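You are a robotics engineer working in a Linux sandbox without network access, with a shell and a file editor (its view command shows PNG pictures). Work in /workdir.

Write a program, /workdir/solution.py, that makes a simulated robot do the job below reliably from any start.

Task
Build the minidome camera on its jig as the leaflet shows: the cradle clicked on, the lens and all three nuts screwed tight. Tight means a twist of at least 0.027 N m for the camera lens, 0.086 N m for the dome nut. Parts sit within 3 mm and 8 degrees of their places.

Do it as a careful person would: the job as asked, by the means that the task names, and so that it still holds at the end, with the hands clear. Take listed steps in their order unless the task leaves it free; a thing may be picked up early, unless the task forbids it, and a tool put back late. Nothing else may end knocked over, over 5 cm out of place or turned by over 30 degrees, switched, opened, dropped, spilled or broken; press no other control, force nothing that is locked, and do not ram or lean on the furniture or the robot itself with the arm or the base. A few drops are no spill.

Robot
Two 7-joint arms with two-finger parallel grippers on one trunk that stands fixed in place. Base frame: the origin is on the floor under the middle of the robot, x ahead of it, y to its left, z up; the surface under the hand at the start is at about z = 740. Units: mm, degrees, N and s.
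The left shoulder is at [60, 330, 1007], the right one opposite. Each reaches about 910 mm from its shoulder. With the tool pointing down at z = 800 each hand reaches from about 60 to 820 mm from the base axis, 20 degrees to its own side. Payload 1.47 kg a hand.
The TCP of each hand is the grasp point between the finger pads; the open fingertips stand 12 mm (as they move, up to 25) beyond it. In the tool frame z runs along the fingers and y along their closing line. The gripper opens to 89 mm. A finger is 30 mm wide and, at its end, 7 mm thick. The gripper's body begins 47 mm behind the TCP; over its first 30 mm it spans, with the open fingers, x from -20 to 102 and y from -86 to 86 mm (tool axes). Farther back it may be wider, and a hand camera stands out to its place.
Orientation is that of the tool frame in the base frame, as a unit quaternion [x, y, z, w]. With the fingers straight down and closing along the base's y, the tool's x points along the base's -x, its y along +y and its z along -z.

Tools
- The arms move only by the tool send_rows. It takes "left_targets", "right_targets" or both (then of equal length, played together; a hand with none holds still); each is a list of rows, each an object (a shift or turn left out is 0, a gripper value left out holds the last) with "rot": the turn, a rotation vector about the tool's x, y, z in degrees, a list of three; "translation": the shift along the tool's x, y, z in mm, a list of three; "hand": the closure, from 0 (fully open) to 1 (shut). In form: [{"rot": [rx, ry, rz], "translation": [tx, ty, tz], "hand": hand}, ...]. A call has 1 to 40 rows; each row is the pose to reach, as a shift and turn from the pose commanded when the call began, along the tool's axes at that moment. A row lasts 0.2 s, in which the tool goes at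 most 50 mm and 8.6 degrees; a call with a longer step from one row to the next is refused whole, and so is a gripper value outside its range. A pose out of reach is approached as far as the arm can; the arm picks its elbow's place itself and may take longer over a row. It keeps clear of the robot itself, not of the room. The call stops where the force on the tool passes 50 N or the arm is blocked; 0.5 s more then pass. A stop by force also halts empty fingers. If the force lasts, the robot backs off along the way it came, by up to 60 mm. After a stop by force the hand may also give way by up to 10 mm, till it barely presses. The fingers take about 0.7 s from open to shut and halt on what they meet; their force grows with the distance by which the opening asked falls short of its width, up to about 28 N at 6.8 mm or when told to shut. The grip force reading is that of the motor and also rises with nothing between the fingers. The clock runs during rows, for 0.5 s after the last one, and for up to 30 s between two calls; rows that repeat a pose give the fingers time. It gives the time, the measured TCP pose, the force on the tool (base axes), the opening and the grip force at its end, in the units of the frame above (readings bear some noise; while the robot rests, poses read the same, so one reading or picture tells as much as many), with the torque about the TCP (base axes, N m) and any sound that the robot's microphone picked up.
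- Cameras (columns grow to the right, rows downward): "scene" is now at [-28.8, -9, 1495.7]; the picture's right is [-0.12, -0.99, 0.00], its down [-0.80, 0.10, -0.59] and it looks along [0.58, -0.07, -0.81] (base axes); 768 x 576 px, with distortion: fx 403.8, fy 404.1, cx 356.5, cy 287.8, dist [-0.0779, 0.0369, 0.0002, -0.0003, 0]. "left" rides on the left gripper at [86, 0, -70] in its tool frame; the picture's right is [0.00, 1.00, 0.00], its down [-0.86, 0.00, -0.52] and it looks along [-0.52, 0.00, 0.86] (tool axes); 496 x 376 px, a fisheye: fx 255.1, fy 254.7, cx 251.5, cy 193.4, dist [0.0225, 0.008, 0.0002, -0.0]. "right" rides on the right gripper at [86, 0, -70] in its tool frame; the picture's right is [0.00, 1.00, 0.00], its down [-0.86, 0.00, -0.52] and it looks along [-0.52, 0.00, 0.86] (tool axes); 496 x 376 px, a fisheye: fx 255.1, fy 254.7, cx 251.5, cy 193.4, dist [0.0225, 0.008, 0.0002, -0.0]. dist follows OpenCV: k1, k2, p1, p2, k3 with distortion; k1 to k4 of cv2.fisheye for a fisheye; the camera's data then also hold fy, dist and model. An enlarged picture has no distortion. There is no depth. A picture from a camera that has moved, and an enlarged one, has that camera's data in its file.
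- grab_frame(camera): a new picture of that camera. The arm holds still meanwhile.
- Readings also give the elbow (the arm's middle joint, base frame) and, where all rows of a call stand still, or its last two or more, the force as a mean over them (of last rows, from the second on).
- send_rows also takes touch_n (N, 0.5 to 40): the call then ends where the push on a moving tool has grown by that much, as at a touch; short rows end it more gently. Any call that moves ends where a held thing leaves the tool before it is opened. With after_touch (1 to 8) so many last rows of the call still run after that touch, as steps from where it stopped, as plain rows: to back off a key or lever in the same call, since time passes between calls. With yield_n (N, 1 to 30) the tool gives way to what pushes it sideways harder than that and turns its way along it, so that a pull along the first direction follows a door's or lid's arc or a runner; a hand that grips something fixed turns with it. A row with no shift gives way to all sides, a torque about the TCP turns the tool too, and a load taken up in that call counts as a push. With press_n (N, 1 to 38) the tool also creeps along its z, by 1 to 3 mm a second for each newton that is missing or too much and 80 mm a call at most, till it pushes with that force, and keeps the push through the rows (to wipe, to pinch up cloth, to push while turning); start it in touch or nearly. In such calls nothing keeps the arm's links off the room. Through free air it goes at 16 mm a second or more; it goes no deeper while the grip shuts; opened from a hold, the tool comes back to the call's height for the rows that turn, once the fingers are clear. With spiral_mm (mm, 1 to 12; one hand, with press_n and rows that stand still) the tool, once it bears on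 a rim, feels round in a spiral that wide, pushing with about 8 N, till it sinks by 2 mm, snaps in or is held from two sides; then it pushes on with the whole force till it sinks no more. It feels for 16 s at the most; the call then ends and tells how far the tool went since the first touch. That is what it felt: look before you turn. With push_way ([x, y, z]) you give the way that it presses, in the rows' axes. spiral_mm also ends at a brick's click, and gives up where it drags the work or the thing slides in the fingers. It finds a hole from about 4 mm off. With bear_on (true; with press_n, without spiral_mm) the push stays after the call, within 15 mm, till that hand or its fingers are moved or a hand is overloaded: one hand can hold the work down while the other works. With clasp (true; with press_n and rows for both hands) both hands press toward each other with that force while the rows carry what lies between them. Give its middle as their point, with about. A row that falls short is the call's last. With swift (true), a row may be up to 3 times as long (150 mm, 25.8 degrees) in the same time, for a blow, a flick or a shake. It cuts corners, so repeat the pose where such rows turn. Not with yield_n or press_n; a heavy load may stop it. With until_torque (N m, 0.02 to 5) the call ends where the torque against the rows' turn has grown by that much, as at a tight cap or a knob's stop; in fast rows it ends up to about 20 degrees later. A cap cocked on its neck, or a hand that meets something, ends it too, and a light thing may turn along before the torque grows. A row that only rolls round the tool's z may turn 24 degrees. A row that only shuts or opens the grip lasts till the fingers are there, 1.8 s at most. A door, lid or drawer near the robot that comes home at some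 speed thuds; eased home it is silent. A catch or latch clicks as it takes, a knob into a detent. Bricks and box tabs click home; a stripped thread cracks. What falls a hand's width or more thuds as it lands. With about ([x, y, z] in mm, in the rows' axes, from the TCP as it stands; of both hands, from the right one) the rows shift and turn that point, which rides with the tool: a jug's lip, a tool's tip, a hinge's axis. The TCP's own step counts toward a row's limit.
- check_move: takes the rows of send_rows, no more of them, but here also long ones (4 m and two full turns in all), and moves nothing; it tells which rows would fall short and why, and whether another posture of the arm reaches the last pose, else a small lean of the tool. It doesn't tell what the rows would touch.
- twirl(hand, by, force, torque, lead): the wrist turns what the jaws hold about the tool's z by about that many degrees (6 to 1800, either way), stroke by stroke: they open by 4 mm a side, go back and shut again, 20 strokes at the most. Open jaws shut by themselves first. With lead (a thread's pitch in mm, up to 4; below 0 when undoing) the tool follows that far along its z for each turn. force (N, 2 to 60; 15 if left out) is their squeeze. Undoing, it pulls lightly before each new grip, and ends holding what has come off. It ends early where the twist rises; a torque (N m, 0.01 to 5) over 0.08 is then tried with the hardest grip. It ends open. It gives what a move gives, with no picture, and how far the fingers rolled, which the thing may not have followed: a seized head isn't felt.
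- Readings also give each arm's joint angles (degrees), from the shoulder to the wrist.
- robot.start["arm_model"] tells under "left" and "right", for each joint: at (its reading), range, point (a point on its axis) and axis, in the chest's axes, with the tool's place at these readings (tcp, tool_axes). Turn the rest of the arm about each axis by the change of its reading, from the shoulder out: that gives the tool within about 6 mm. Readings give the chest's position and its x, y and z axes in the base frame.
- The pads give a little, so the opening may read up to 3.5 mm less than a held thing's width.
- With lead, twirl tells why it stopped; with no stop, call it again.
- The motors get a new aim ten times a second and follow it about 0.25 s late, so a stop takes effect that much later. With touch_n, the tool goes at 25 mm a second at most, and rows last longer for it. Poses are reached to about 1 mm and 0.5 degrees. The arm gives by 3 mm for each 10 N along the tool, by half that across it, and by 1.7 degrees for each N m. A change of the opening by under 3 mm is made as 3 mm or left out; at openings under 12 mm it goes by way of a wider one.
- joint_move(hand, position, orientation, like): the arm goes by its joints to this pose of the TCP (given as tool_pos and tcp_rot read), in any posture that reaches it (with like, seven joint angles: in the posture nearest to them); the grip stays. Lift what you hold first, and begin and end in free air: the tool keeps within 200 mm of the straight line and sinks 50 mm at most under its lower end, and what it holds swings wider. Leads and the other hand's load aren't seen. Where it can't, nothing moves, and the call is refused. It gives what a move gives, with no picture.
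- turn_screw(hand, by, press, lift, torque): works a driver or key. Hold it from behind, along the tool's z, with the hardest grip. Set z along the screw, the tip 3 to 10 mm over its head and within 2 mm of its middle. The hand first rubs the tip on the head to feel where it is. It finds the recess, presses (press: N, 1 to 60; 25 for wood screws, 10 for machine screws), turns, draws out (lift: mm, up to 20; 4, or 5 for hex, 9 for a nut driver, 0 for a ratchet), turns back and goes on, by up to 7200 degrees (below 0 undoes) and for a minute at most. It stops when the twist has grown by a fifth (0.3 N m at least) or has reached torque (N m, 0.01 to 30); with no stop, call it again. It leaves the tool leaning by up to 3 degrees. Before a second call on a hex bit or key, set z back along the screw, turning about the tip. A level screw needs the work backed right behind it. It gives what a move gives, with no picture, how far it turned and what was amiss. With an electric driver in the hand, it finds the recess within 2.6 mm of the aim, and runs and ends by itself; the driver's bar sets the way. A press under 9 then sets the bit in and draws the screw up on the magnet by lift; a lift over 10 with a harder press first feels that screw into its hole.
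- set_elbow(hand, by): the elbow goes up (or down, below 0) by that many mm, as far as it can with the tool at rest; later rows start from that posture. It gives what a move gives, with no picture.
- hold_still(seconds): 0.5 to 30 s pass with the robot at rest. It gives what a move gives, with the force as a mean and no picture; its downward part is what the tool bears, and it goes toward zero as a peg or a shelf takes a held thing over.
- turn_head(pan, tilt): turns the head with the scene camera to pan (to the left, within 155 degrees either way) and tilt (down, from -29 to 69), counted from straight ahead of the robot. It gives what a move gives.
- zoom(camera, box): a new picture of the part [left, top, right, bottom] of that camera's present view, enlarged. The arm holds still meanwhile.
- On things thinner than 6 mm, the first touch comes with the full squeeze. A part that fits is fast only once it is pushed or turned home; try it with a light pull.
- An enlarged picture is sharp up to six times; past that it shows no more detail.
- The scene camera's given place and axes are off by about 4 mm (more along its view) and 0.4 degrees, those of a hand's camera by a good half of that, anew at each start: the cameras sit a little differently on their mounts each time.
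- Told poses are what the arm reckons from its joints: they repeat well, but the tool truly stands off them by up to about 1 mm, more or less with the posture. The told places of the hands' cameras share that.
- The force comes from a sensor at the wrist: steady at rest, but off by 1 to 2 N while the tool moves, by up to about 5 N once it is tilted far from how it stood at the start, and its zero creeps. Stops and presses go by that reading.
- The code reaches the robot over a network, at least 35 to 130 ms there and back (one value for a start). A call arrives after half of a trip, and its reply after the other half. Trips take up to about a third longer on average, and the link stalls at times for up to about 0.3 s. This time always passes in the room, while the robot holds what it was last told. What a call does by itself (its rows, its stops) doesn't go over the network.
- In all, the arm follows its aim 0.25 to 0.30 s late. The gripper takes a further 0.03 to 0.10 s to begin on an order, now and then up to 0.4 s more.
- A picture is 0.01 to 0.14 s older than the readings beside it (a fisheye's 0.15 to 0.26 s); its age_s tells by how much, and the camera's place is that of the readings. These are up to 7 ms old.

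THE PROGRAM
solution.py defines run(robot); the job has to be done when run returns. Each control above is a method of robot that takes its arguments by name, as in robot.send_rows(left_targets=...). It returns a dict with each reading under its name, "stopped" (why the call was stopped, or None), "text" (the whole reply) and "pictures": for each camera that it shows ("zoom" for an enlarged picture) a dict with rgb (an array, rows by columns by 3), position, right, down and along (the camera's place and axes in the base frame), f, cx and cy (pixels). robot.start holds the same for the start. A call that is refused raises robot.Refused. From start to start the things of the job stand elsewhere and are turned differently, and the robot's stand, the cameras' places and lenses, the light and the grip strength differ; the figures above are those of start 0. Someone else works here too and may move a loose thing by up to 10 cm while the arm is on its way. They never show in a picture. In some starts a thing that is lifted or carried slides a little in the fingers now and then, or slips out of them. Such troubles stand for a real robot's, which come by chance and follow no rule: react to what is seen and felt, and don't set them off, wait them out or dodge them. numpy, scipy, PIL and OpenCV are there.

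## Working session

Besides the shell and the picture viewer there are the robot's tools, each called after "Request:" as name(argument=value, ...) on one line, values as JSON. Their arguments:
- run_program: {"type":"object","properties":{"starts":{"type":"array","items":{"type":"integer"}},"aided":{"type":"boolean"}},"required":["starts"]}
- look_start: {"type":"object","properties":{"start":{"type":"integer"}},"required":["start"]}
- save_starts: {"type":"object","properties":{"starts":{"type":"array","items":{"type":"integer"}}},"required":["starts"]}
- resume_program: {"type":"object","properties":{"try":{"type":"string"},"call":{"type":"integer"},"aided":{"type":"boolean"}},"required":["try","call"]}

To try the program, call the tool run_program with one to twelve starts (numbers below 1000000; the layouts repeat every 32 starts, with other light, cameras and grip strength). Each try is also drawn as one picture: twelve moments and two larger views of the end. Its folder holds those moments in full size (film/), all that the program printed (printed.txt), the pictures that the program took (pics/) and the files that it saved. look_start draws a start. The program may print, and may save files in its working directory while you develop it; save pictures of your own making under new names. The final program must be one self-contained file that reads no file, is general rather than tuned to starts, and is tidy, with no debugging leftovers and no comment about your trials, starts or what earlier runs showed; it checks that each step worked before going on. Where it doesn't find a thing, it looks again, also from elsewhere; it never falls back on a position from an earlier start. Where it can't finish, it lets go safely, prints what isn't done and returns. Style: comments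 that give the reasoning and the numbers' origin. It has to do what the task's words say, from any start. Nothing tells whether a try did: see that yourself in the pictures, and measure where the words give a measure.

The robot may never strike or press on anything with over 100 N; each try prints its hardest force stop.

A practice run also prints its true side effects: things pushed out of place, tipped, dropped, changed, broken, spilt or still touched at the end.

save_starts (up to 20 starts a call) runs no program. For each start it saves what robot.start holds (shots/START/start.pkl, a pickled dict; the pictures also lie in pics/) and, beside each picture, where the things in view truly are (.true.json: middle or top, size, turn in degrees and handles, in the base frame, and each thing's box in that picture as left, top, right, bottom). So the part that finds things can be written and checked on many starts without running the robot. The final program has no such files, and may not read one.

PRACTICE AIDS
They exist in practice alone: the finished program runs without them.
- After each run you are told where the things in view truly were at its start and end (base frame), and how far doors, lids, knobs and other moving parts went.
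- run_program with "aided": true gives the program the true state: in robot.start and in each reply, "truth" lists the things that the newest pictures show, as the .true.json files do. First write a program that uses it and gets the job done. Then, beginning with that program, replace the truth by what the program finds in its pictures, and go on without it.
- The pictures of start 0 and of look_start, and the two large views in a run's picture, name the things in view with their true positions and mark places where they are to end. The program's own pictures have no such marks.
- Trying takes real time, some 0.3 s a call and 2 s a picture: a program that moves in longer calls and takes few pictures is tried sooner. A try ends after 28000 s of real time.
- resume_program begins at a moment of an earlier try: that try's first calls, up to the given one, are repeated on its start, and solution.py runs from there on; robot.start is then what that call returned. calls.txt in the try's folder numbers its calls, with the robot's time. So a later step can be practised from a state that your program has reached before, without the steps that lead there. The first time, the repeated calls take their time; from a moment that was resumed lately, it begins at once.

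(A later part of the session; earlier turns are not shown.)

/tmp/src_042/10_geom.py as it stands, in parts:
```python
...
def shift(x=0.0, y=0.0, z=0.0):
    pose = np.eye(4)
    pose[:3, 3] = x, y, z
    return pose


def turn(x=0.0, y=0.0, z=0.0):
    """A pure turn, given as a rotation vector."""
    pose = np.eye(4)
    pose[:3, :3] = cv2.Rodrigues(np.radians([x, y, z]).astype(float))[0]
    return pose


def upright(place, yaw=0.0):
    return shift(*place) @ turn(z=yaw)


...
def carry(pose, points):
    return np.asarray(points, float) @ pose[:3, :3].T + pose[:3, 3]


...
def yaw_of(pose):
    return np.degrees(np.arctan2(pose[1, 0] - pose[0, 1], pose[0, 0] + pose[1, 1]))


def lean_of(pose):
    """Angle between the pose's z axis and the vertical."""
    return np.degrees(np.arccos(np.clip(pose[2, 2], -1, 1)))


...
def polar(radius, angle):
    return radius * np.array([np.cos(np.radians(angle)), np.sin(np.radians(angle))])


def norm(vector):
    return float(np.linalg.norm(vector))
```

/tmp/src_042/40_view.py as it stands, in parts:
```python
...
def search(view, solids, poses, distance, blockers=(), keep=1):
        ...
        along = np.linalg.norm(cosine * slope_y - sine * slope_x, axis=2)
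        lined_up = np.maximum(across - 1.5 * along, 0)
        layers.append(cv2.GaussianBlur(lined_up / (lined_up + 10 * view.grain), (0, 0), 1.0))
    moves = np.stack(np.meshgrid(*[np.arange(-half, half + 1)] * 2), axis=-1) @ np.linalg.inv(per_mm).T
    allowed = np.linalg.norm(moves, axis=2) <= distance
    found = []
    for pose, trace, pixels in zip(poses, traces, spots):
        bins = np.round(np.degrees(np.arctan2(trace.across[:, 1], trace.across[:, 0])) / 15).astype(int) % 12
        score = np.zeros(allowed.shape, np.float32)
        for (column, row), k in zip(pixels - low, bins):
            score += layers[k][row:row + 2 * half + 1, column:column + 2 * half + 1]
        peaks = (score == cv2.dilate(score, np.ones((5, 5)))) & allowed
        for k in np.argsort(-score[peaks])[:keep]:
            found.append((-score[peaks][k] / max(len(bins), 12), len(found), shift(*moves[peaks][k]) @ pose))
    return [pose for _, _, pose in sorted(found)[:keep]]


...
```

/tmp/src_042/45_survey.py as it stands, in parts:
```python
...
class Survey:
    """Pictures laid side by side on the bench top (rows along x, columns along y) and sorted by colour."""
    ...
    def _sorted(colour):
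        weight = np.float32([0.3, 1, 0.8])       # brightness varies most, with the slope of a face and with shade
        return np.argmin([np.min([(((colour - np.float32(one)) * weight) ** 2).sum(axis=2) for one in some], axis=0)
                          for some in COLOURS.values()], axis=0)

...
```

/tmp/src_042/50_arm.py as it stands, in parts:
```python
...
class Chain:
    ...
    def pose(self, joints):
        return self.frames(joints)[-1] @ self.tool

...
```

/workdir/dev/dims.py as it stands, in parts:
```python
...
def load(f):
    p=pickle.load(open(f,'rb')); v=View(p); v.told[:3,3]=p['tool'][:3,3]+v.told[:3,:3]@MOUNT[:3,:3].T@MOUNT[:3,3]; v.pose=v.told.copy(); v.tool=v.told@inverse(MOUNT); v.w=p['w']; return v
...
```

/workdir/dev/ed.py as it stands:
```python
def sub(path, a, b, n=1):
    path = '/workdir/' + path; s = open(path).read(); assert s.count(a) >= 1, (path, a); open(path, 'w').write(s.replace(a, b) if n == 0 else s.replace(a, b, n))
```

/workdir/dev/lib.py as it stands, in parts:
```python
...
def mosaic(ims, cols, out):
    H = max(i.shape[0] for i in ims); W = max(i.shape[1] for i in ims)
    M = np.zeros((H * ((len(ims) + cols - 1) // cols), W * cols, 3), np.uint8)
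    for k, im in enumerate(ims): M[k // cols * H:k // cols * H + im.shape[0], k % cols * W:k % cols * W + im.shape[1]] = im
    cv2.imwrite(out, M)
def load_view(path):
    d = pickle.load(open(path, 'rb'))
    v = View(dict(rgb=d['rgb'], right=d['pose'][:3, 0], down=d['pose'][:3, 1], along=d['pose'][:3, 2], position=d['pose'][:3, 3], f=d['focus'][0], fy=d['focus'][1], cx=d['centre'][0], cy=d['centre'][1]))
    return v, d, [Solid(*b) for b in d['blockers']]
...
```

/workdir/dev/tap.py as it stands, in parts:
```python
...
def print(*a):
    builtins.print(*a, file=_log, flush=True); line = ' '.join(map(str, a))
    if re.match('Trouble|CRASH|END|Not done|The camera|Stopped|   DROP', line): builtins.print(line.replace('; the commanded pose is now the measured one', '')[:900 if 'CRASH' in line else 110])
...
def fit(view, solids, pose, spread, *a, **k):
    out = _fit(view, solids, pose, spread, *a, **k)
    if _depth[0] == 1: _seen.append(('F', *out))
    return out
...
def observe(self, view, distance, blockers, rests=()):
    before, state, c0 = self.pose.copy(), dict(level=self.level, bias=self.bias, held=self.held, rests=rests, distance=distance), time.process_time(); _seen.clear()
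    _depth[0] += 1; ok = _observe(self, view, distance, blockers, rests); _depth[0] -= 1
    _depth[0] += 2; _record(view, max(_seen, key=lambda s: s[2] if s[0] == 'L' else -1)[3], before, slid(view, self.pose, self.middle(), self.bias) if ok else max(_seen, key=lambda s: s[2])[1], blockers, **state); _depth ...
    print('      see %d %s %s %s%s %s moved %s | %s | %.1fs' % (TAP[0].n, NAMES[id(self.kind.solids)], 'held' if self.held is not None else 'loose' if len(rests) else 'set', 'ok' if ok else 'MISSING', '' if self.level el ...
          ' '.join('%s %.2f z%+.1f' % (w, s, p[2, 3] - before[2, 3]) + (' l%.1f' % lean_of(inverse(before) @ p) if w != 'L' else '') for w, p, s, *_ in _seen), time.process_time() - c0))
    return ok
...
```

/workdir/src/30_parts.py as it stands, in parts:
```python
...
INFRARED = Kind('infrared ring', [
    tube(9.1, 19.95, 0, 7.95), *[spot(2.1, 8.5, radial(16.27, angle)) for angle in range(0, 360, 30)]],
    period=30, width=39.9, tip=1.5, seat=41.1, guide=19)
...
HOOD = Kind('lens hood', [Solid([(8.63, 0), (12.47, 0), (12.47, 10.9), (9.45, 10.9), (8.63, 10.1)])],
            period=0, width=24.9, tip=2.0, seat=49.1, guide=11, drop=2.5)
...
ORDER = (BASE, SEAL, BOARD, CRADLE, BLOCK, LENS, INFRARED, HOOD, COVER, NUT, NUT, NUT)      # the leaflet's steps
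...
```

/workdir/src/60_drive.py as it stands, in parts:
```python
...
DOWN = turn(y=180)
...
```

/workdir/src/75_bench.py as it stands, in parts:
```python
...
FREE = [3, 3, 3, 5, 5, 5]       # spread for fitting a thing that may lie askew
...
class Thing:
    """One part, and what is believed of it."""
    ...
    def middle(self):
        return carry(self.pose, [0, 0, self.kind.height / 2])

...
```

View /workdir/pics/a.png

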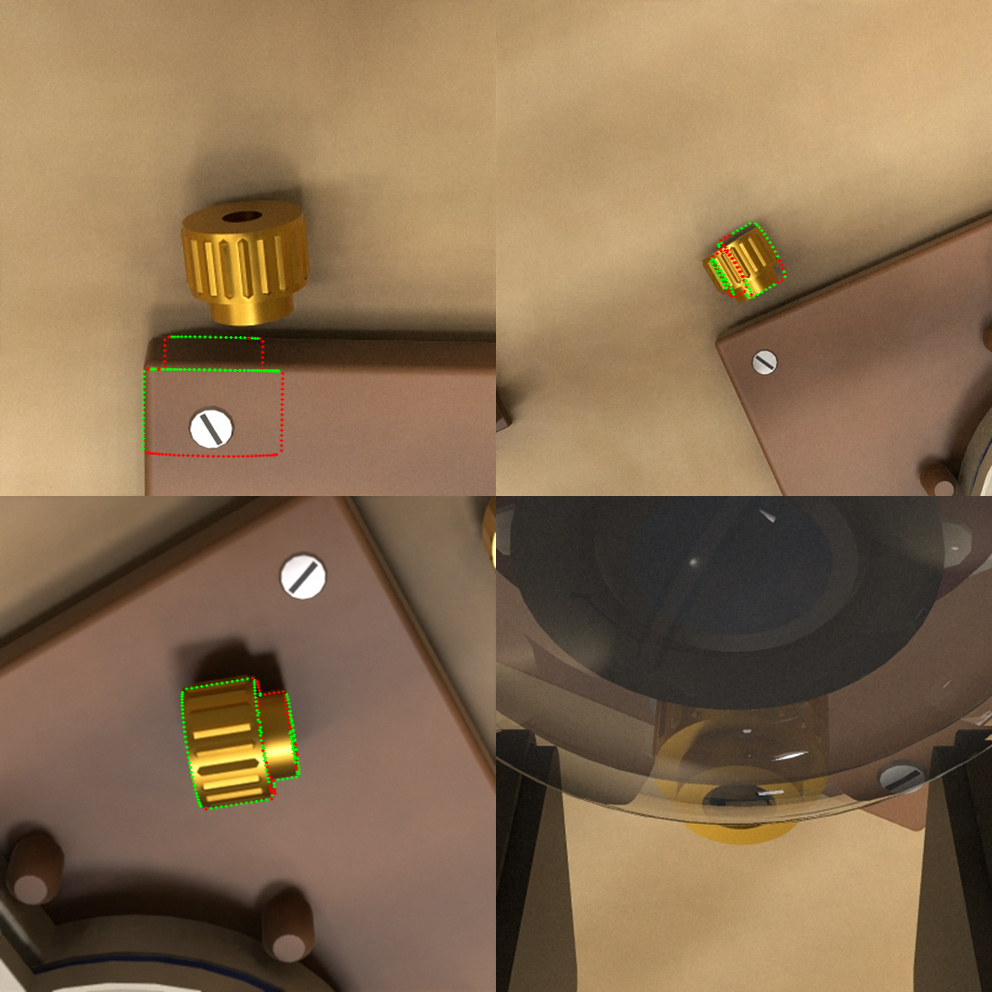

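```bash
cd /workdir && cat > /tmp/d4.py <<'E'
__file__='/workdir/dev/lib.py'
exec(open('dev/lib.py').read())
K={(k.name.split()[-1] if k is not INFRARED else 'ir'):k for k in ORDER}
out=[];seen=[]
for g in sorted(glob.glob('/workdir/runs/0[234]*/v*.pkl')):
    if g.split('_')[-1][:-4] not in K: continue
    d=pickle.load(open(g,'rb'))
    if 'rests' not in d or not len(d['rests']) or lean_of(d['at'])<3: continue
    key=(g.split('/')[3],d['name'],d['at'][:3,3],d['pose'][:3,3])
    if any(k[:2]==key[:2] and norm(k[2]-key[2])<4 and norm(k[3]-key[3])<25 for k in seen): continue
    seen.append(key)
    v,d,bl=load_view(g); p,s=fit(v,K[d['name']].solids,d['at'],FREE,bl)
    print(g[14:-4].ljust(26),p[:3,3],'lean %.0f sup %.2f dist %d'%(lean_of(p),s,d['distance']),len(d['rests']))
    out.append((g,p,s))
pickle.dump(out,open('/tmp/askew.pkl','wb'))
E
python3 /tmp/d4.py; nproc
```

```text
025_start5/v048_board      [664.65 -66.14 752.45] lean 4 sup 0.86 dist 40 4
025_start5/v063_board      [664.02 -64.79 750.57] lean 4 sup 0.82 dist 40 4
025_start5/v078_board      [662.35 -66.62 748.66] lean 5 sup 0.82 dist 40 4
026_start10/v083_board     [741.14 -32.21 746.6 ] lean 12 sup 0.75 dist 40 8
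026_start10/v086_board     [741.52 -32.73 748.15] lean 16 sup 0.80 dist 16 8
026_start10/v091_board     [741.15 -32.65 747.63] lean 17 sup 0.86 dist 5 8
026_start5/v037_board      [663.85 -66.6  750.98] lean 5 sup 0.84 dist 16 4
026_start5/v042_board      [664.34 -66.64 752.47] lean 4 sup 0.74 dist 5 4
026_start5/v062_board      [664.72 -64.97 751.54] lean 5 sup 0.83 dist 16 4
026_start5/v067_board      [665.   -65.39 752.74] lean 5 sup 0.76 dist 5 4
029_start13/v059_base      [ 575.   -119.83  753.05] lean 15 sup 0.84 dist 40 4
029_start13/v062_base      [ 576.35 -120.33  753.4 ] lean 16 sup 0.88 dist 16 4
029_start13/v064_base      [ 575.51 -120.25  753.33] lean 16 sup 0.88 dist 5 4
029_start13/v087_base      [ 551.66 -116.34  748.66] lean 10 sup 0.90 dist 16 4
029_start13/v092_base      [ 551.17 -117.12  748.33] lean 10 sup 0.85 dist 16 4
029_start13/v094_base      [ 551.88 -117.13  748.46] lean 9 sup 0.85 dist 5 4
029_start13/v222_block     [661.87   9.07 772.57] lean 168 sup 0.34 dist 5 4
029_start13/v398_hood      [ 649.9  -121.44  798.25] lean 172 sup 0.42 dist 40 12
029_start13/v434_hood      [ 630.46 -153.74  799.09] lean 92 sup 0.50 dist 40 12
029_start13/v452_hood      [741.25 336.66 752.85] lean 94 sup 0.31 dist 40 4
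029_start13/v475_hood      [ 648.12 -138.07  806.97] lean 21 sup 0.79 dist 40 12
029_start13/v478_hood      [ 648.26 -137.84  806.74] lean 21 sup 0.86 dist 16 12
029_start13/v480_hood      [ 647.7  -138.67  807.06] lean 21 sup 0.90 dist 5 12
029_start5/v037_board      [663.81 -66.57 751.  ] lean 5 sup 0.84 dist 16 4
029_start5/v040_board      [663.41 -67.28 749.88] lean 5 sup 0.83 dist 16 4
029_start5/v042_board      [664.27 -66.49 752.24] lean 4 sup 0.74 dist 5 4
029_start5/v065_board      [664.31 -65.08 751.44] lean 5 sup 0.81 dist 16 4
029_start5/v070_board      [664.41 -65.52 752.45] lean 5 sup 0.70 dist 5 4
037_start1/v068_lens       [660.28 109.76 769.26] lean 26 sup 0.70 dist 5 4
037_start1/v1004_hood      [ 536.36 -282.74  753.11] lean 90 sup 0.76 dist 40 4
037_start1/v1007_hood      [ 536.84 -283.82  753.36] lean 90 sup 0.87 dist 16 4
037_start1/v1009_hood      [ 536.91 -283.5   753.17] lean 90 sup 0.70 dist 5 4
037_start1/v1093_hood      [ 535.9  -283.77  752.99] lean 90 sup 0.81 dist 40 4
037_start1/v1096_hood      [ 536.86 -283.69  753.31] lean 90 sup 0.78 dist 16 4
037_start1/v1098_hood      [ 544.55 -275.69  752.95] lean 90 sup 0.68 dist 5 4
037_start1/v1102_hood      [ 544.58 -275.15  753.63] lean 90 sup 0.77 dist 16 4
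037_start1/v1104_hood      [ 536.95 -283.14  752.96] lean 90 sup 0.74 dist 5 4
037_start1/v1134_hood      [ 537.06 -283.51  753.05] lean 90 sup 0.62 dist 5 4
037_start1/v1178_hood      [649.52 -50.06 764.49] lean 88 sup 0.82 dist 16 12
037_start1/v1193_hood      [623.54 -43.47 759.59] lean 87 sup 0.32 dist 40 12
037_start1/v1196_hood      [ 530.53 -310.22  757.56] lean 94 sup 0.31 dist 40 4
037_start1/v1235_hood      [649.65 -25.39 797.91] lean 158 sup 0.85 dist 40 12
037_start1/v1238_hood      [ 527.56 -315.5   748.31] lean 176 sup 0.14 dist 40 4
037_start1/v1241_hood      [ 525.78 -314.6   751.73] lean 177 sup 0.15 dist 40 4
037_start1/v1277_hood      [632.32 -18.96 771.77] lean 86 sup 0.57 dist 40 12
037_start1/v1292_hood      [645.72   1.11 760.07] lean 83 sup 0.63 dist 40 12
037_start1/v1307_hood      [647.   -13.   769.15] lean 79 sup 0.62 dist 40 12
037_start1/v1322_hood      [649.15   0.85 752.24] lean 83 sup 0.65 dist 40 12
037_start1/v1337_hood      [645.38   1.33 749.39] lean 89 sup 0.00 dist 40 12
037_start1/v1341_hood      [638.18  -8.6  764.25] lean 89 sup 0.83 dist 40 12
037_start1/v1356_hood      [641.64  -7.38 759.39] lean 79 sup 0.42 dist 40 12
037_start1/v1360_hood      [640.23  -0.64 756.91] lean 88 sup 0.68 dist 40 12
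037_start1/v1375_hood      [634.16  -9.64 752.29] lean 90 sup 0.00 dist 40 12
037_start1/v1379_hood      [618.12 -46.77 752.35] lean 81 sup 0.94 dist 40 12
037_start1/v1394_hood      [606.24 -37.09 755.33] lean 88 sup 0.79 dist 40 12
037_start1/v1409_hood      [604.57 -37.17 756.3 ] lean 97 sup 0.88 dist 40 12
037_start1/v1424_hood      [611.79 -28.49 755.84] lean 101 sup 0.74 dist 40 12
037_start1/v183_cradle     [ 505.12 -296.99  762.3 ] lean 88 sup 0.27 dist 40 4
037_start1/v187_cradle     [404.63 192.42 757.66] lean 87 sup 0.53 dist 40 4
037_start1/v204_cradle     [408.33 190.63 764.26] lean 92 sup 0.55 dist 40 4
037_start1/v207_cradle     [401.24 194.49 754.01] lean 84 sup 0.67 dist 16 4
037_start1/v215_cradle     [401.12 194.55 752.22] lean 75 sup 0.74 dist 5 4
037_start1/v279_block      [522.19 -24.74 755.11] lean 90 sup 0.84 dist 40 4
037_start1/v282_block      [522.02 -24.61 752.92] lean 90 sup 0.81 dist 16 4
037_start1/v284_block      [521.84 -24.53 752.99] lean 90 sup 0.82 dist 5 4
037_start1/v457_hood       [ 497.41 -300.93  752.92] lean 90 sup 0.79 dist 40 4
037_start1/v460_hood       [ 497.52 -300.31  753.4 ] lean 90 sup 0.71 dist 16 4
037_start1/v462_hood       [ 497.84 -300.49  752.91] lean 90 sup 0.76 dist 5 4
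037_start1/v515_hood       [ 543.99 -276.5   752.81] lean 90 sup 0.83 dist 40 4
037_start1/v726_hood       [ 537.11 -283.83  753.2 ] lean 90 sup 0.76 dist 40 4
037_start2/v181_cradle     [ 659.48 -199.82  754.13] lean 91 sup 0.52 dist 40 4
037_start2/v184_cradle     [ 656.27 -199.61  752.65] lean 78 sup 0.63 dist 16 4
037_start2/v187_cradle     [ 657.54 -198.63  753.22] lean 84 sup 0.63 dist 16 4
037_start2/v189_cradle     [ 656.38 -199.68  752.68] lean 81 sup 0.52 dist 5 4
037_start2/v205_cradle     [ 656.59 -203.17  748.11] lean 78 sup 0.64 dist 40 4
037_start2/v235_cradle     [ 615.82 -201.46  763.33] lean 93 sup 0.54 dist 40 4
037_start2/v238_cradle     [ 612.38 -207.56  752.17] lean 78 sup 0.70 dist 16 4
037_start2/v243_cradle     [ 612.48 -207.87  751.93] lean 75 sup 0.79 dist 5 4
037_start2/v291_cradle     [637.06 -43.86 763.26] lean 80 sup 0.42 dist 40 8
037_start2/v306_cradle     [644.29 -30.17 753.66] lean 9 sup 0.39 dist 40 8
037_start2/v309_cradle     [648.19 -80.25 768.93] lean 95 sup 0.50 dist 40 8
037_start2/v324_cradle     [637.65 -85.74 769.02] lean 94 sup 0.40 dist 40 8
037_start2/v327_cradle     [633.59 -33.84 756.87] lean 92 sup 0.44 dist 40 8
037_start2/v330_cradle     [603.43 -59.6  763.89] lean 88 sup 0.34 dist 40 8
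037_start2/v333_cradle     [ 608.84 -172.95  759.47] lean 180 sup 0.83 dist 40 4
037_start2/v336_cradle     [ 608.95 -172.62  759.29] lean 180 sup 0.79 dist 16 4
037_start2/v338_cradle     [ 609.28 -172.48  759.36] lean 180 sup 0.77 dist 5 4
037_start2/v361_cradle     [ 610.15 -192.27  759.41] lean 179 sup 0.83 dist 40 4
037_start2/v364_cradle     [ 610.61 -192.27  759.26] lean 180 sup 0.85 dist 16 4
037_start2/v366_cradle     [ 611.3  -191.49  758.71] lean 180 sup 0.67 dist 5 4
037_start2/v435_block      [ 976.27 -411.3   759.61] lean 85 sup 0.51 dist 40 4
037_start2/v438_block      [ 961.12 -407.43  775.54] lean 90 sup 0.52 dist 40 4
037_start2/v454_block      [ 966.62 -402.54  750.74] lean 88 sup 0.54 dist 40 4
037_start2/v457_block      [ 976.26 -411.5   760.15] lean 88 sup 0.51 dist 40 4
037_start2/v473_block      [ 974.42 -408.81  756.57] lean 85 sup 0.50 dist 40 4
037_start2/v498_block      [ 973.06 -414.94  758.29] lean 96 sup 0.57 dist 40 4
037_start2/v517_block      [ 980.56 -412.89  751.52] lean 92 sup 0.45 dist 40 4
037_start2/v533_block      [ 970.34 -413.75  762.58] lean 95 sup 0.52 dist 40 4
037_start2/v601_block      [ 971.46 -412.82  761.66] lean 95 sup 0.54 dist 40 4
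037_start2/v649_block      [ 971.35 -405.63  760.42] lean 179 sup 0.54 dist 40 4
038_start14/v168_lens      [557.    53.5  748.21] lean 90 sup 0.67 dist 16 2
038_start14/v172_lens      [558.33  52.96 748.82] lean 90 sup 0.71 dist 16 2
038_start14/v174_lens      [558.36  53.26 748.48] lean 90 sup 0.71 dist 5 2
038_start5/v037_board      [663.79 -66.9  750.88] lean 5 sup 0.85 dist 16 2
038_start5/v042_board      [664.54 -66.72 752.53] lean 4 sup 0.74 dist 5 2
038_start5/v072_board      [662.67 -67.96 752.37] lean 5 sup 0.81 dist 16 2
038_start5/v077_board      [663.04 -67.81 752.6 ] lean 6 sup 0.85 dist 5 2
040_start4/v127_cradle     [498.89 122.35 758.89] lean 75 sup 0.14 dist 5 2
040_start7/v130_lens       [748.85 -37.01 789.28] lean 10 sup 0.35 dist 5 8
042_start32/v1001_nut      [ 653.47 -220.06  749.49] lean 90 sup 0.75 dist 40 2
042_start32/v1004_nut      [ 653.18 -219.8   749.03] lean 90 sup 0.87 dist 16 2
042_start32/v1006_nut      [ 653.38 -219.96  749.28] lean 90 sup 0.82 dist 5 2
042_start32/v1157_nut      [ 654.19 -219.95  749.28] lean 90 sup 0.91 dist 40 2
042_start32/v1160_nut      [ 654.02 -220.21  749.2 ] lean 91 sup 0.84 dist 16 2
042_start32/v1162_nut      [ 653.83 -219.84  749.29] lean 91 sup 0.80 dist 5 2
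042_start32/v117_board     [644.23  18.06 759.03] lean 22 sup 0.85 dist 40 6
042_start32/v120_board     [644.56  18.52 760.51] lean 22 sup 0.78 dist 16 6
042_start32/v122_board     [645.21  18.6  760.8 ] lean 21 sup 0.68 dist 5 6
042_start32/v176_cradle    [603.01 -19.75 794.01] lean 77 sup 0.54 dist 40 6
042_start32/v179_cradle    [512.95   5.87 752.41] lean 74 sup 0.70 dist 40 2
042_start32/v183_cradle    [512.9    5.98 752.01] lean 75 sup 0.74 dist 16 2
042_start32/v185_cradle    [512.56   6.59 751.44] lean 74 sup 0.69 dist 5 2
042_start32/v511_nut       [704.07 -79.98 841.12] lean 111 sup 0.59 dist 16 11
042_start32/v569_nut       [791.59 -92.09 749.62] lean 90 sup 0.82 dist 16 2
042_start32/v580_nut       [792.32 -92.38 749.96] lean 90 sup 0.82 dist 5 2
042_start32/v584_nut       [791.43 -91.93 748.86] lean 91 sup 0.78 dist 16 2
042_start32/v616_nut       [ 655.58 -223.96  748.62] lean 90 sup 0.76 dist 16 2
042_start32/v619_nut       [ 655.4  -224.45  749.07] lean 90 sup 0.79 dist 16 2
042_start32/v621_nut       [ 655.53 -224.81  748.9 ] lean 90 sup 0.74 dist 5 2
042_start32/v676_nut       [ 708.58 -103.8   760.73] lean 90 sup 0.81 dist 40 11
042_start32/v679_nut       [ 708.89 -103.74  761.57] lean 90 sup 0.85 dist 16 11
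042_start32/v681_nut       [ 709.16 -103.77  761.49] lean 90 sup 0.80 dist 5 11
042_start32/v939_nut       [ 652.63 -219.01  752.54] lean 86 sup 0.76 dist 40 2
042_start41/v117_ring      [683.7   41.46 751.78] lean 17 sup 0.86 dist 40 6
042_start41/v120_ring      [685.    42.49 752.17] lean 17 sup 0.78 dist 16 6
042_start41/v122_ring      [685.01  42.44 751.96] lean 17 sup 0.82 dist 5 6
042_start41/v145_ring      [685.08  41.47 754.18] lean 15 sup 0.66 dist 40 6
042_start41/v148_ring      [684.43  40.41 752.69] lean 18 sup 0.87 dist 16 6
042_start41/v150_ring      [684.46  40.63 752.86] lean 18 sup 0.89 dist 5 6
042_start41/v169_ring      [684.37  40.82 752.09] lean 17 sup 0.79 dist 40 6
042_start41/v172_ring      [684.24  40.77 752.64] lean 18 sup 0.82 dist 16 6
042_start41/v174_ring      [684.13  41.02 752.45] lean 18 sup 0.87 dist 5 6
042_start43/v188_block     [610.68 140.23 761.55] lean 88 sup 0.52 dist 40 2
042_start43/v191_block     [605.06 153.48 756.32] lean 84 sup 0.71 dist 40 2
042_start43/v194_block     [615.1  160.59 769.72] lean 176 sup 0.67 dist 16 2
042_start43/v199_block     [621.69 163.06 771.44] lean 176 sup 0.56 dist 5 2
042_start43/v215_block     [615.35 155.41 774.  ] lean 165 sup 0.73 dist 40 2
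042_start43/v218_block     [606.69 157.02 759.73] lean 180 sup 0.79 dist 16 2
042_start43/v221_block     [603.83 155.86 756.08] lean 179 sup 0.74 dist 16 2
042_start43/v223_block     [603.73 155.87 757.86] lean 178 sup 0.70 dist 5 2
042_start43/v249_block     [570.6  169.99 767.2 ] lean 178 sup 0.15 dist 40 2
042_start43/v252_block     [617.42  97.   765.82] lean 91 sup 0.13 dist 40 2
042_start43/v255_block     [604.54 218.71 750.99] lean 71 sup 0.18 dist 40 2
042_start43/v258_block     [503.13 116.77 751.7 ] lean 90 sup 0.73 dist 40 2
042_start43/v261_block     [503.47 116.62 752.4 ] lean 90 sup 0.79 dist 16 2
042_start43/v263_block     [503.55 116.56 752.4 ] lean 90 sup 0.78 dist 5 2
042_start43/v328_lens      [799.05 -13.57 751.26] lean 91 sup 0.65 dist 16 2
042_start43/v343_lens      [798.94 -13.29 748.83] lean 90 sup 0.71 dist 40 2
042_start43/v373_lens      [799.76 -13.42 749.4 ] lean 92 sup 0.67 dist 40 2
042_start47/v099_ring      [674.61  23.02 758.76] lean 15 sup 0.83 dist 40 6
042_start47/v102_ring      [674.82  24.33 758.67] lean 17 sup 0.78 dist 16 6
042_start47/v104_ring      [675.31  24.43 759.4 ] lean 17 sup 0.77 dist 5 6
042_start47/v541_nut       [621.7    7.38 776.05] lean 12 sup 0.66 dist 16 11
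042_start47/v543_nut       [624.99   3.34 777.29] lean 29 sup 0.46 dist 5 11
042_start47/v559_nut       [742.38  30.84 780.82] lean 69 sup 0.58 dist 16 2
042_start47/v574_nut       [734.95  26.43 750.8 ] lean 90 sup 0.87 dist 40 2
042_start47/v577_nut       [735.18  26.24 749.88] lean 90 sup 0.84 dist 16 11
042_start47/v579_nut       [735.61  26.12 750.7 ] lean 90 sup 0.83 dist 5 11
042_start47/v598_nut       [734.84  26.75 749.52] lean 89 sup 0.81 dist 40 11
042_start47/v625_nut       [734.69  26.39 749.1 ] lean 91 sup 0.87 dist 40 11
042_start47/v729_nut       [514.17  58.34 749.33] lean 90 sup 0.83 dist 16 2
042_start47/v733_nut       [515.09  58.4  748.97] lean 90 sup 0.84 dist 16 2
042_start47/v735_nut       [515.01  58.19 749.  ] lean 90 sup 0.74 dist 5 2
2
```

```bash
cd /workdir && cat > dev/t_hunt.py <<'E'
"""benchmark of observe on toppled parts: t_hunt.py [part 0|1] [-v]"""
__file__='/workdir/dev/lib.py'
exec(open('/workdir/dev/lib.py').read())
import sys
K={(k.name.split()[-1] if k is not INFRARED else 'ir'):k for k in ORDER}
CASES='''037_start1/v1004_hood 037_start1/v1007_hood 037_start1/v1102_hood 037_start1/v457_hood 037_start1/v460_hood 037_start1/v279_block 037_start1/v282_block
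037_start2/v238_cradle 037_start2/v333_cradle 037_start2/v336_cradle 038_start14/v168_lens 038_start14/v172_lens 042_start32/v1001_nut 042_start32/v1004_nut 042_start32/v1157_nut 042_start32/v1160_nut
042_start32/v117_board 042_start32/v120_board 042_start32/v179_cradle 042_start32/v183_cradle 042_start32/v569_nut 042_start32/v584_nut 042_start32/v616_nut 042_start32/v676_nut 042_start32/v679_nut 042_start41/v117_ring 042_start41/v148_ring
042_start43/v258_block 042_start43/v261_block 042_start43/v328_lens 042_start43/v343_lens 042_start43/v373_lens 042_start47/v574_nut 042_start47/v577_nut 042_start47/v598_nut 042_start47/v625_nut 042_start47/v729_nut 042_start47/v733_nut
026_start10/v086_board 029_start13/v062_base 042_start47/v559_nut 042_start32/v511_nut 042_start47/v523_nut 042_start47/v541_nut'''.split()
TRUE={g[14:-4]:p for g,p,s in pickle.load(open('/tmp/askew.pkl','rb'))}
TRUE['042_start47/v559_nut']=TRUE['042_start47/v577_nut']; TRUE['042_start32/v511_nut']=shift(701.6,-97.2,761)@turn(z=75)@turn(y=90)
TRUE['042_start47/v523_nut']=shift(638.6,-170.1,754.5)@DOWN; TRUE['042_start47/v541_nut']=shift(621.4,8.1,789)@DOWN
NONE='037_start1/v1193_hood 037_start1/v1277_hood 037_start1/v1341_hood 037_start1/v1379_hood 037_start2/v291_cradle 037_start2/v309_cradle 037_start2/v435_block 037_start2/v498_block 042_start32/v176_cradle 042_start43/v249_block 029_start13/v434_hood 029_start13/v452_hood'.split()
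part=int(sys.argv[1]); res=[]; T=0
for i,c in list(enumerate(CASES+NONE))[part::2]:
    v,d,bl=load_view('/workdir/runs/%s.pkl'%c); k=K[d['name']]; rng=np.random.default_rng(i); marks=''
    rests=d['rests'] if len(d['rests'])!=4 else d['rests'][:2]
    for rep in range(2 if c in CASES else 1):
        if c in CASES:
            true=Thing(k,TRUE[c]); off=polar(rng.uniform(2,10 if d['distance']<20 else 28),rng.uniform(0,360))
            t=Thing(k,upright([*(true.middle()[:2]+off),752 if carry(true.pose,k.points)[:,2].min()>750 else 740],yaw_of(true.pose) if lean_of(true.pose)<30 else 0))
        else: t=Thing(k,d['before'].copy())
        c0=time.process_time(); ok=t.observe(v,d['distance'],bl,rests); T+=time.process_time()-c0
        if c in NONE: m='F' if ok else 'n'
        elif not ok: m='-'
        else:
            cos=t.pose[:3,2]@true.pose[:3,2]; m='+' if norm(t.middle()-true.middle())<4 and (abs(cos) if k is HOOD else cos)>0.98 else 'W'
        marks+=m
    res.append(marks)
    if set(marks)-set('+n'): print(c,d['distance'],len(rests),marks)
s=''.join(res); print({m:s.count(m) for m in '+-WnF'},'%.0fs'%T)
E
cat > dev/t_hunt.sh <<'E'
export OMP_NUM_THREADS=1 OPENBLAS_NUM_THREADS=1
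python3 dev/t_hunt.py 0 > /tmp/h0 2>&1 & python3 dev/t_hunt.py 1 > /tmp/h1 2>&1; wait; cat /tmp/h0 /tmp/h1
E
sh dev/t_hunt.sh
```

```text
042_start32/v1001_nut 40 2 W+
042_start32/v679_nut 16 11 +-
042_start41/v148_ring 16 6 +-
042_start47/v574_nut 40 2 --
042_start47/v559_nut 16 2 --
037_start1/v1193_hood 40 12 F
037_start1/v1341_hood 40 12 F
042_start32/v176_cradle 40 6 F
029_start13/v434_hood 40 12 F
{'+': 37, '-': 6, 'W': 1, 'n': 2, 'F': 4} 202s
042_start47/v577_nut 16 11 --
042_start47/v625_nut 40 11 WW
042_start32/v511_nut 16 11 +-
037_start1/v1277_hood 40 12 F
037_start1/v1379_hood 40 12 F
{'+': 39, '-': 3, 'W': 2, 'n': 4, 'F': 2} 219s
```

```bash
cd /workdir && cp src/40_view.py /tmp/40_old.py && cat > /tmp/e3.py <<'E'
exec(open('dev/ed.py').read())
sub('src/40_view.py', """        score = np.zeros(allowed.shape, np.float32)
        for (column, row), k in zip(pixels - low, bins):
            score += layers[k][row:row + 2 * half + 1, column:column + 2 * half + 1]
""", """        # Edges are scored by their direction, in four groups, and all groups have to agree: one long edge is no part.
        groups = np.zeros((4, *allowed.shape), np.float32)
        for (column, row), k in zip(pixels - low, bins):
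            groups[k // 3] += layers[k][row:row + 2 * half + 1, column:column + 2 * half + 1]
        counts = np.bincount(bins // 3, minlength=4)
        score = np.sqrt(groups / np.maximum(counts, 8)[:, None, None]).sum(axis=0)
""")
sub('src/40_view.py', "-score[peaks][k] / max(len(bins), 12)", "-score[peaks][k]")
E
python3 /tmp/e3.py; sh dev/t_hunt.sh
```

```text
042_start32/v1001_nut 40 2 --
042_start32/v1157_nut 40 2 --
042_start32/v569_nut 16 2 --
042_start32/v616_nut 16 2 +-
042_start41/v148_ring 16 6 +-
042_start47/v574_nut 40 2 -W
042_start47/v598_nut 40 11 -W
042_start47/v559_nut 16 2 +-
037_start1/v1341_hood 40 12 F
029_start13/v434_hood 40 12 F
{'+': 31, '-': 11, 'W': 2, 'n': 4, 'F': 2} 225s
037_start1/v279_block 40 2 -W
037_start2/v238_cradle 16 2 +-
037_start2/v336_cradle 16 2 +-
042_start32/v584_nut 16 2 --
042_start43/v328_lens 16 2 --
042_start43/v373_lens 40 2 -+
042_start47/v577_nut 16 11 -+
042_start47/v625_nut 40 11 WW
042_start32/v511_nut 16 11 -W
037_start1/v1277_hood 40 12 F
{'+': 30, '-': 10, 'W': 4, 'n': 5, 'F': 1} 227s
```

```bash
cd /workdir && cp /tmp/40_old.py src/40_view.py && cat > /tmp/d5.py <<'E'
__file__='/workdir/dev/lib.py'
exec(open('dev/lib.py').read())
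K={(k.name.split()[-1] if k is not INFRARED else 'ir'):k for k in ORDER}
cs='037_start1/v1004_hood 037_start1/v282_block 037_start2/v238_cradle 038_start14/v168_lens 042_start32/v1001_nut 042_start32/v117_board 042_start32/v676_nut 042_start41/v148_ring 042_start43/v328_lens 042_start47/v574_nut 042_start47/v577_nut 042_start47/v625_nut 042_start47/v541_nut 037_start1/v1277_hood 037_start1/v1379_hood 042_start32/v176_cradle 029_start13/v434_hood 037_start1/v1193_hood'.split()
pal=np.uint8([(120,160,190),(255,255,255),(140,120,100),(0,0,0),(255,0,0),(0,200,0),(0,0,255),(0,255,255),(40,70,120)])
ims=[]
for c in cs:
    v,d,bl=load_view('runs/%s.pkl'%c)
    logs=np.log(v.smooth+4); col=np.dstack([logs[...,1],logs[...,0]-logs[...,1],logs[...,2]-logs[...,1]])
    med=np.median(col.reshape(-1,3),axis=0); print(c,med)
    cl=Survey._sorted(col-med)
    ims+=[cv2.resize(v.rgb[...,::-1],(250,250)),cv2.resize(pal[cl],(250,250))]
mosaic(ims,6,'pics/a.png')
E
python3 /tmp/d5.py
```

```text
037_start1/v1004_hood [ 4.87  0.21 -0.33]
037_start1/v282_block [ 4.61  0.24 -0.36]
037_start2/v238_cradle [ 4.76  0.14 -0.29]
038_start14/v168_lens [ 5.02  0.18 -0.28]
042_start32/v1001_nut [ 4.91  0.21 -0.32]
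042_start32/v117_board [ 4.66  0.16 -0.3 ]
042_start32/v676_nut [ 4.75  0.21 -0.29]
042_start41/v148_ring [ 4.89  0.14 -0.34]
042_start43/v328_lens [ 4.83  0.15 -0.33]
042_start47/v574_nut [ 5.04  0.18 -0.31]
042_start47/v577_nut [ 4.87  0.2  -0.33]
042_start47/v625_nut [ 4.96  0.19 -0.34]
042_start47/v541_nut [ 4.84  0.18 -0.27]
037_start1/v1277_hood [ 4.29  0.25 -0.25]
037_start1/v1379_hood [ 4.44  0.32 -0.29]
042_start32/v176_cradle [ 4.6   0.21 -0.29]
029_start13/v434_hood [ 4.76  0.18 -0.3 ]
037_start1/v1193_hood [ 4.35  0.26 -0.27]
```

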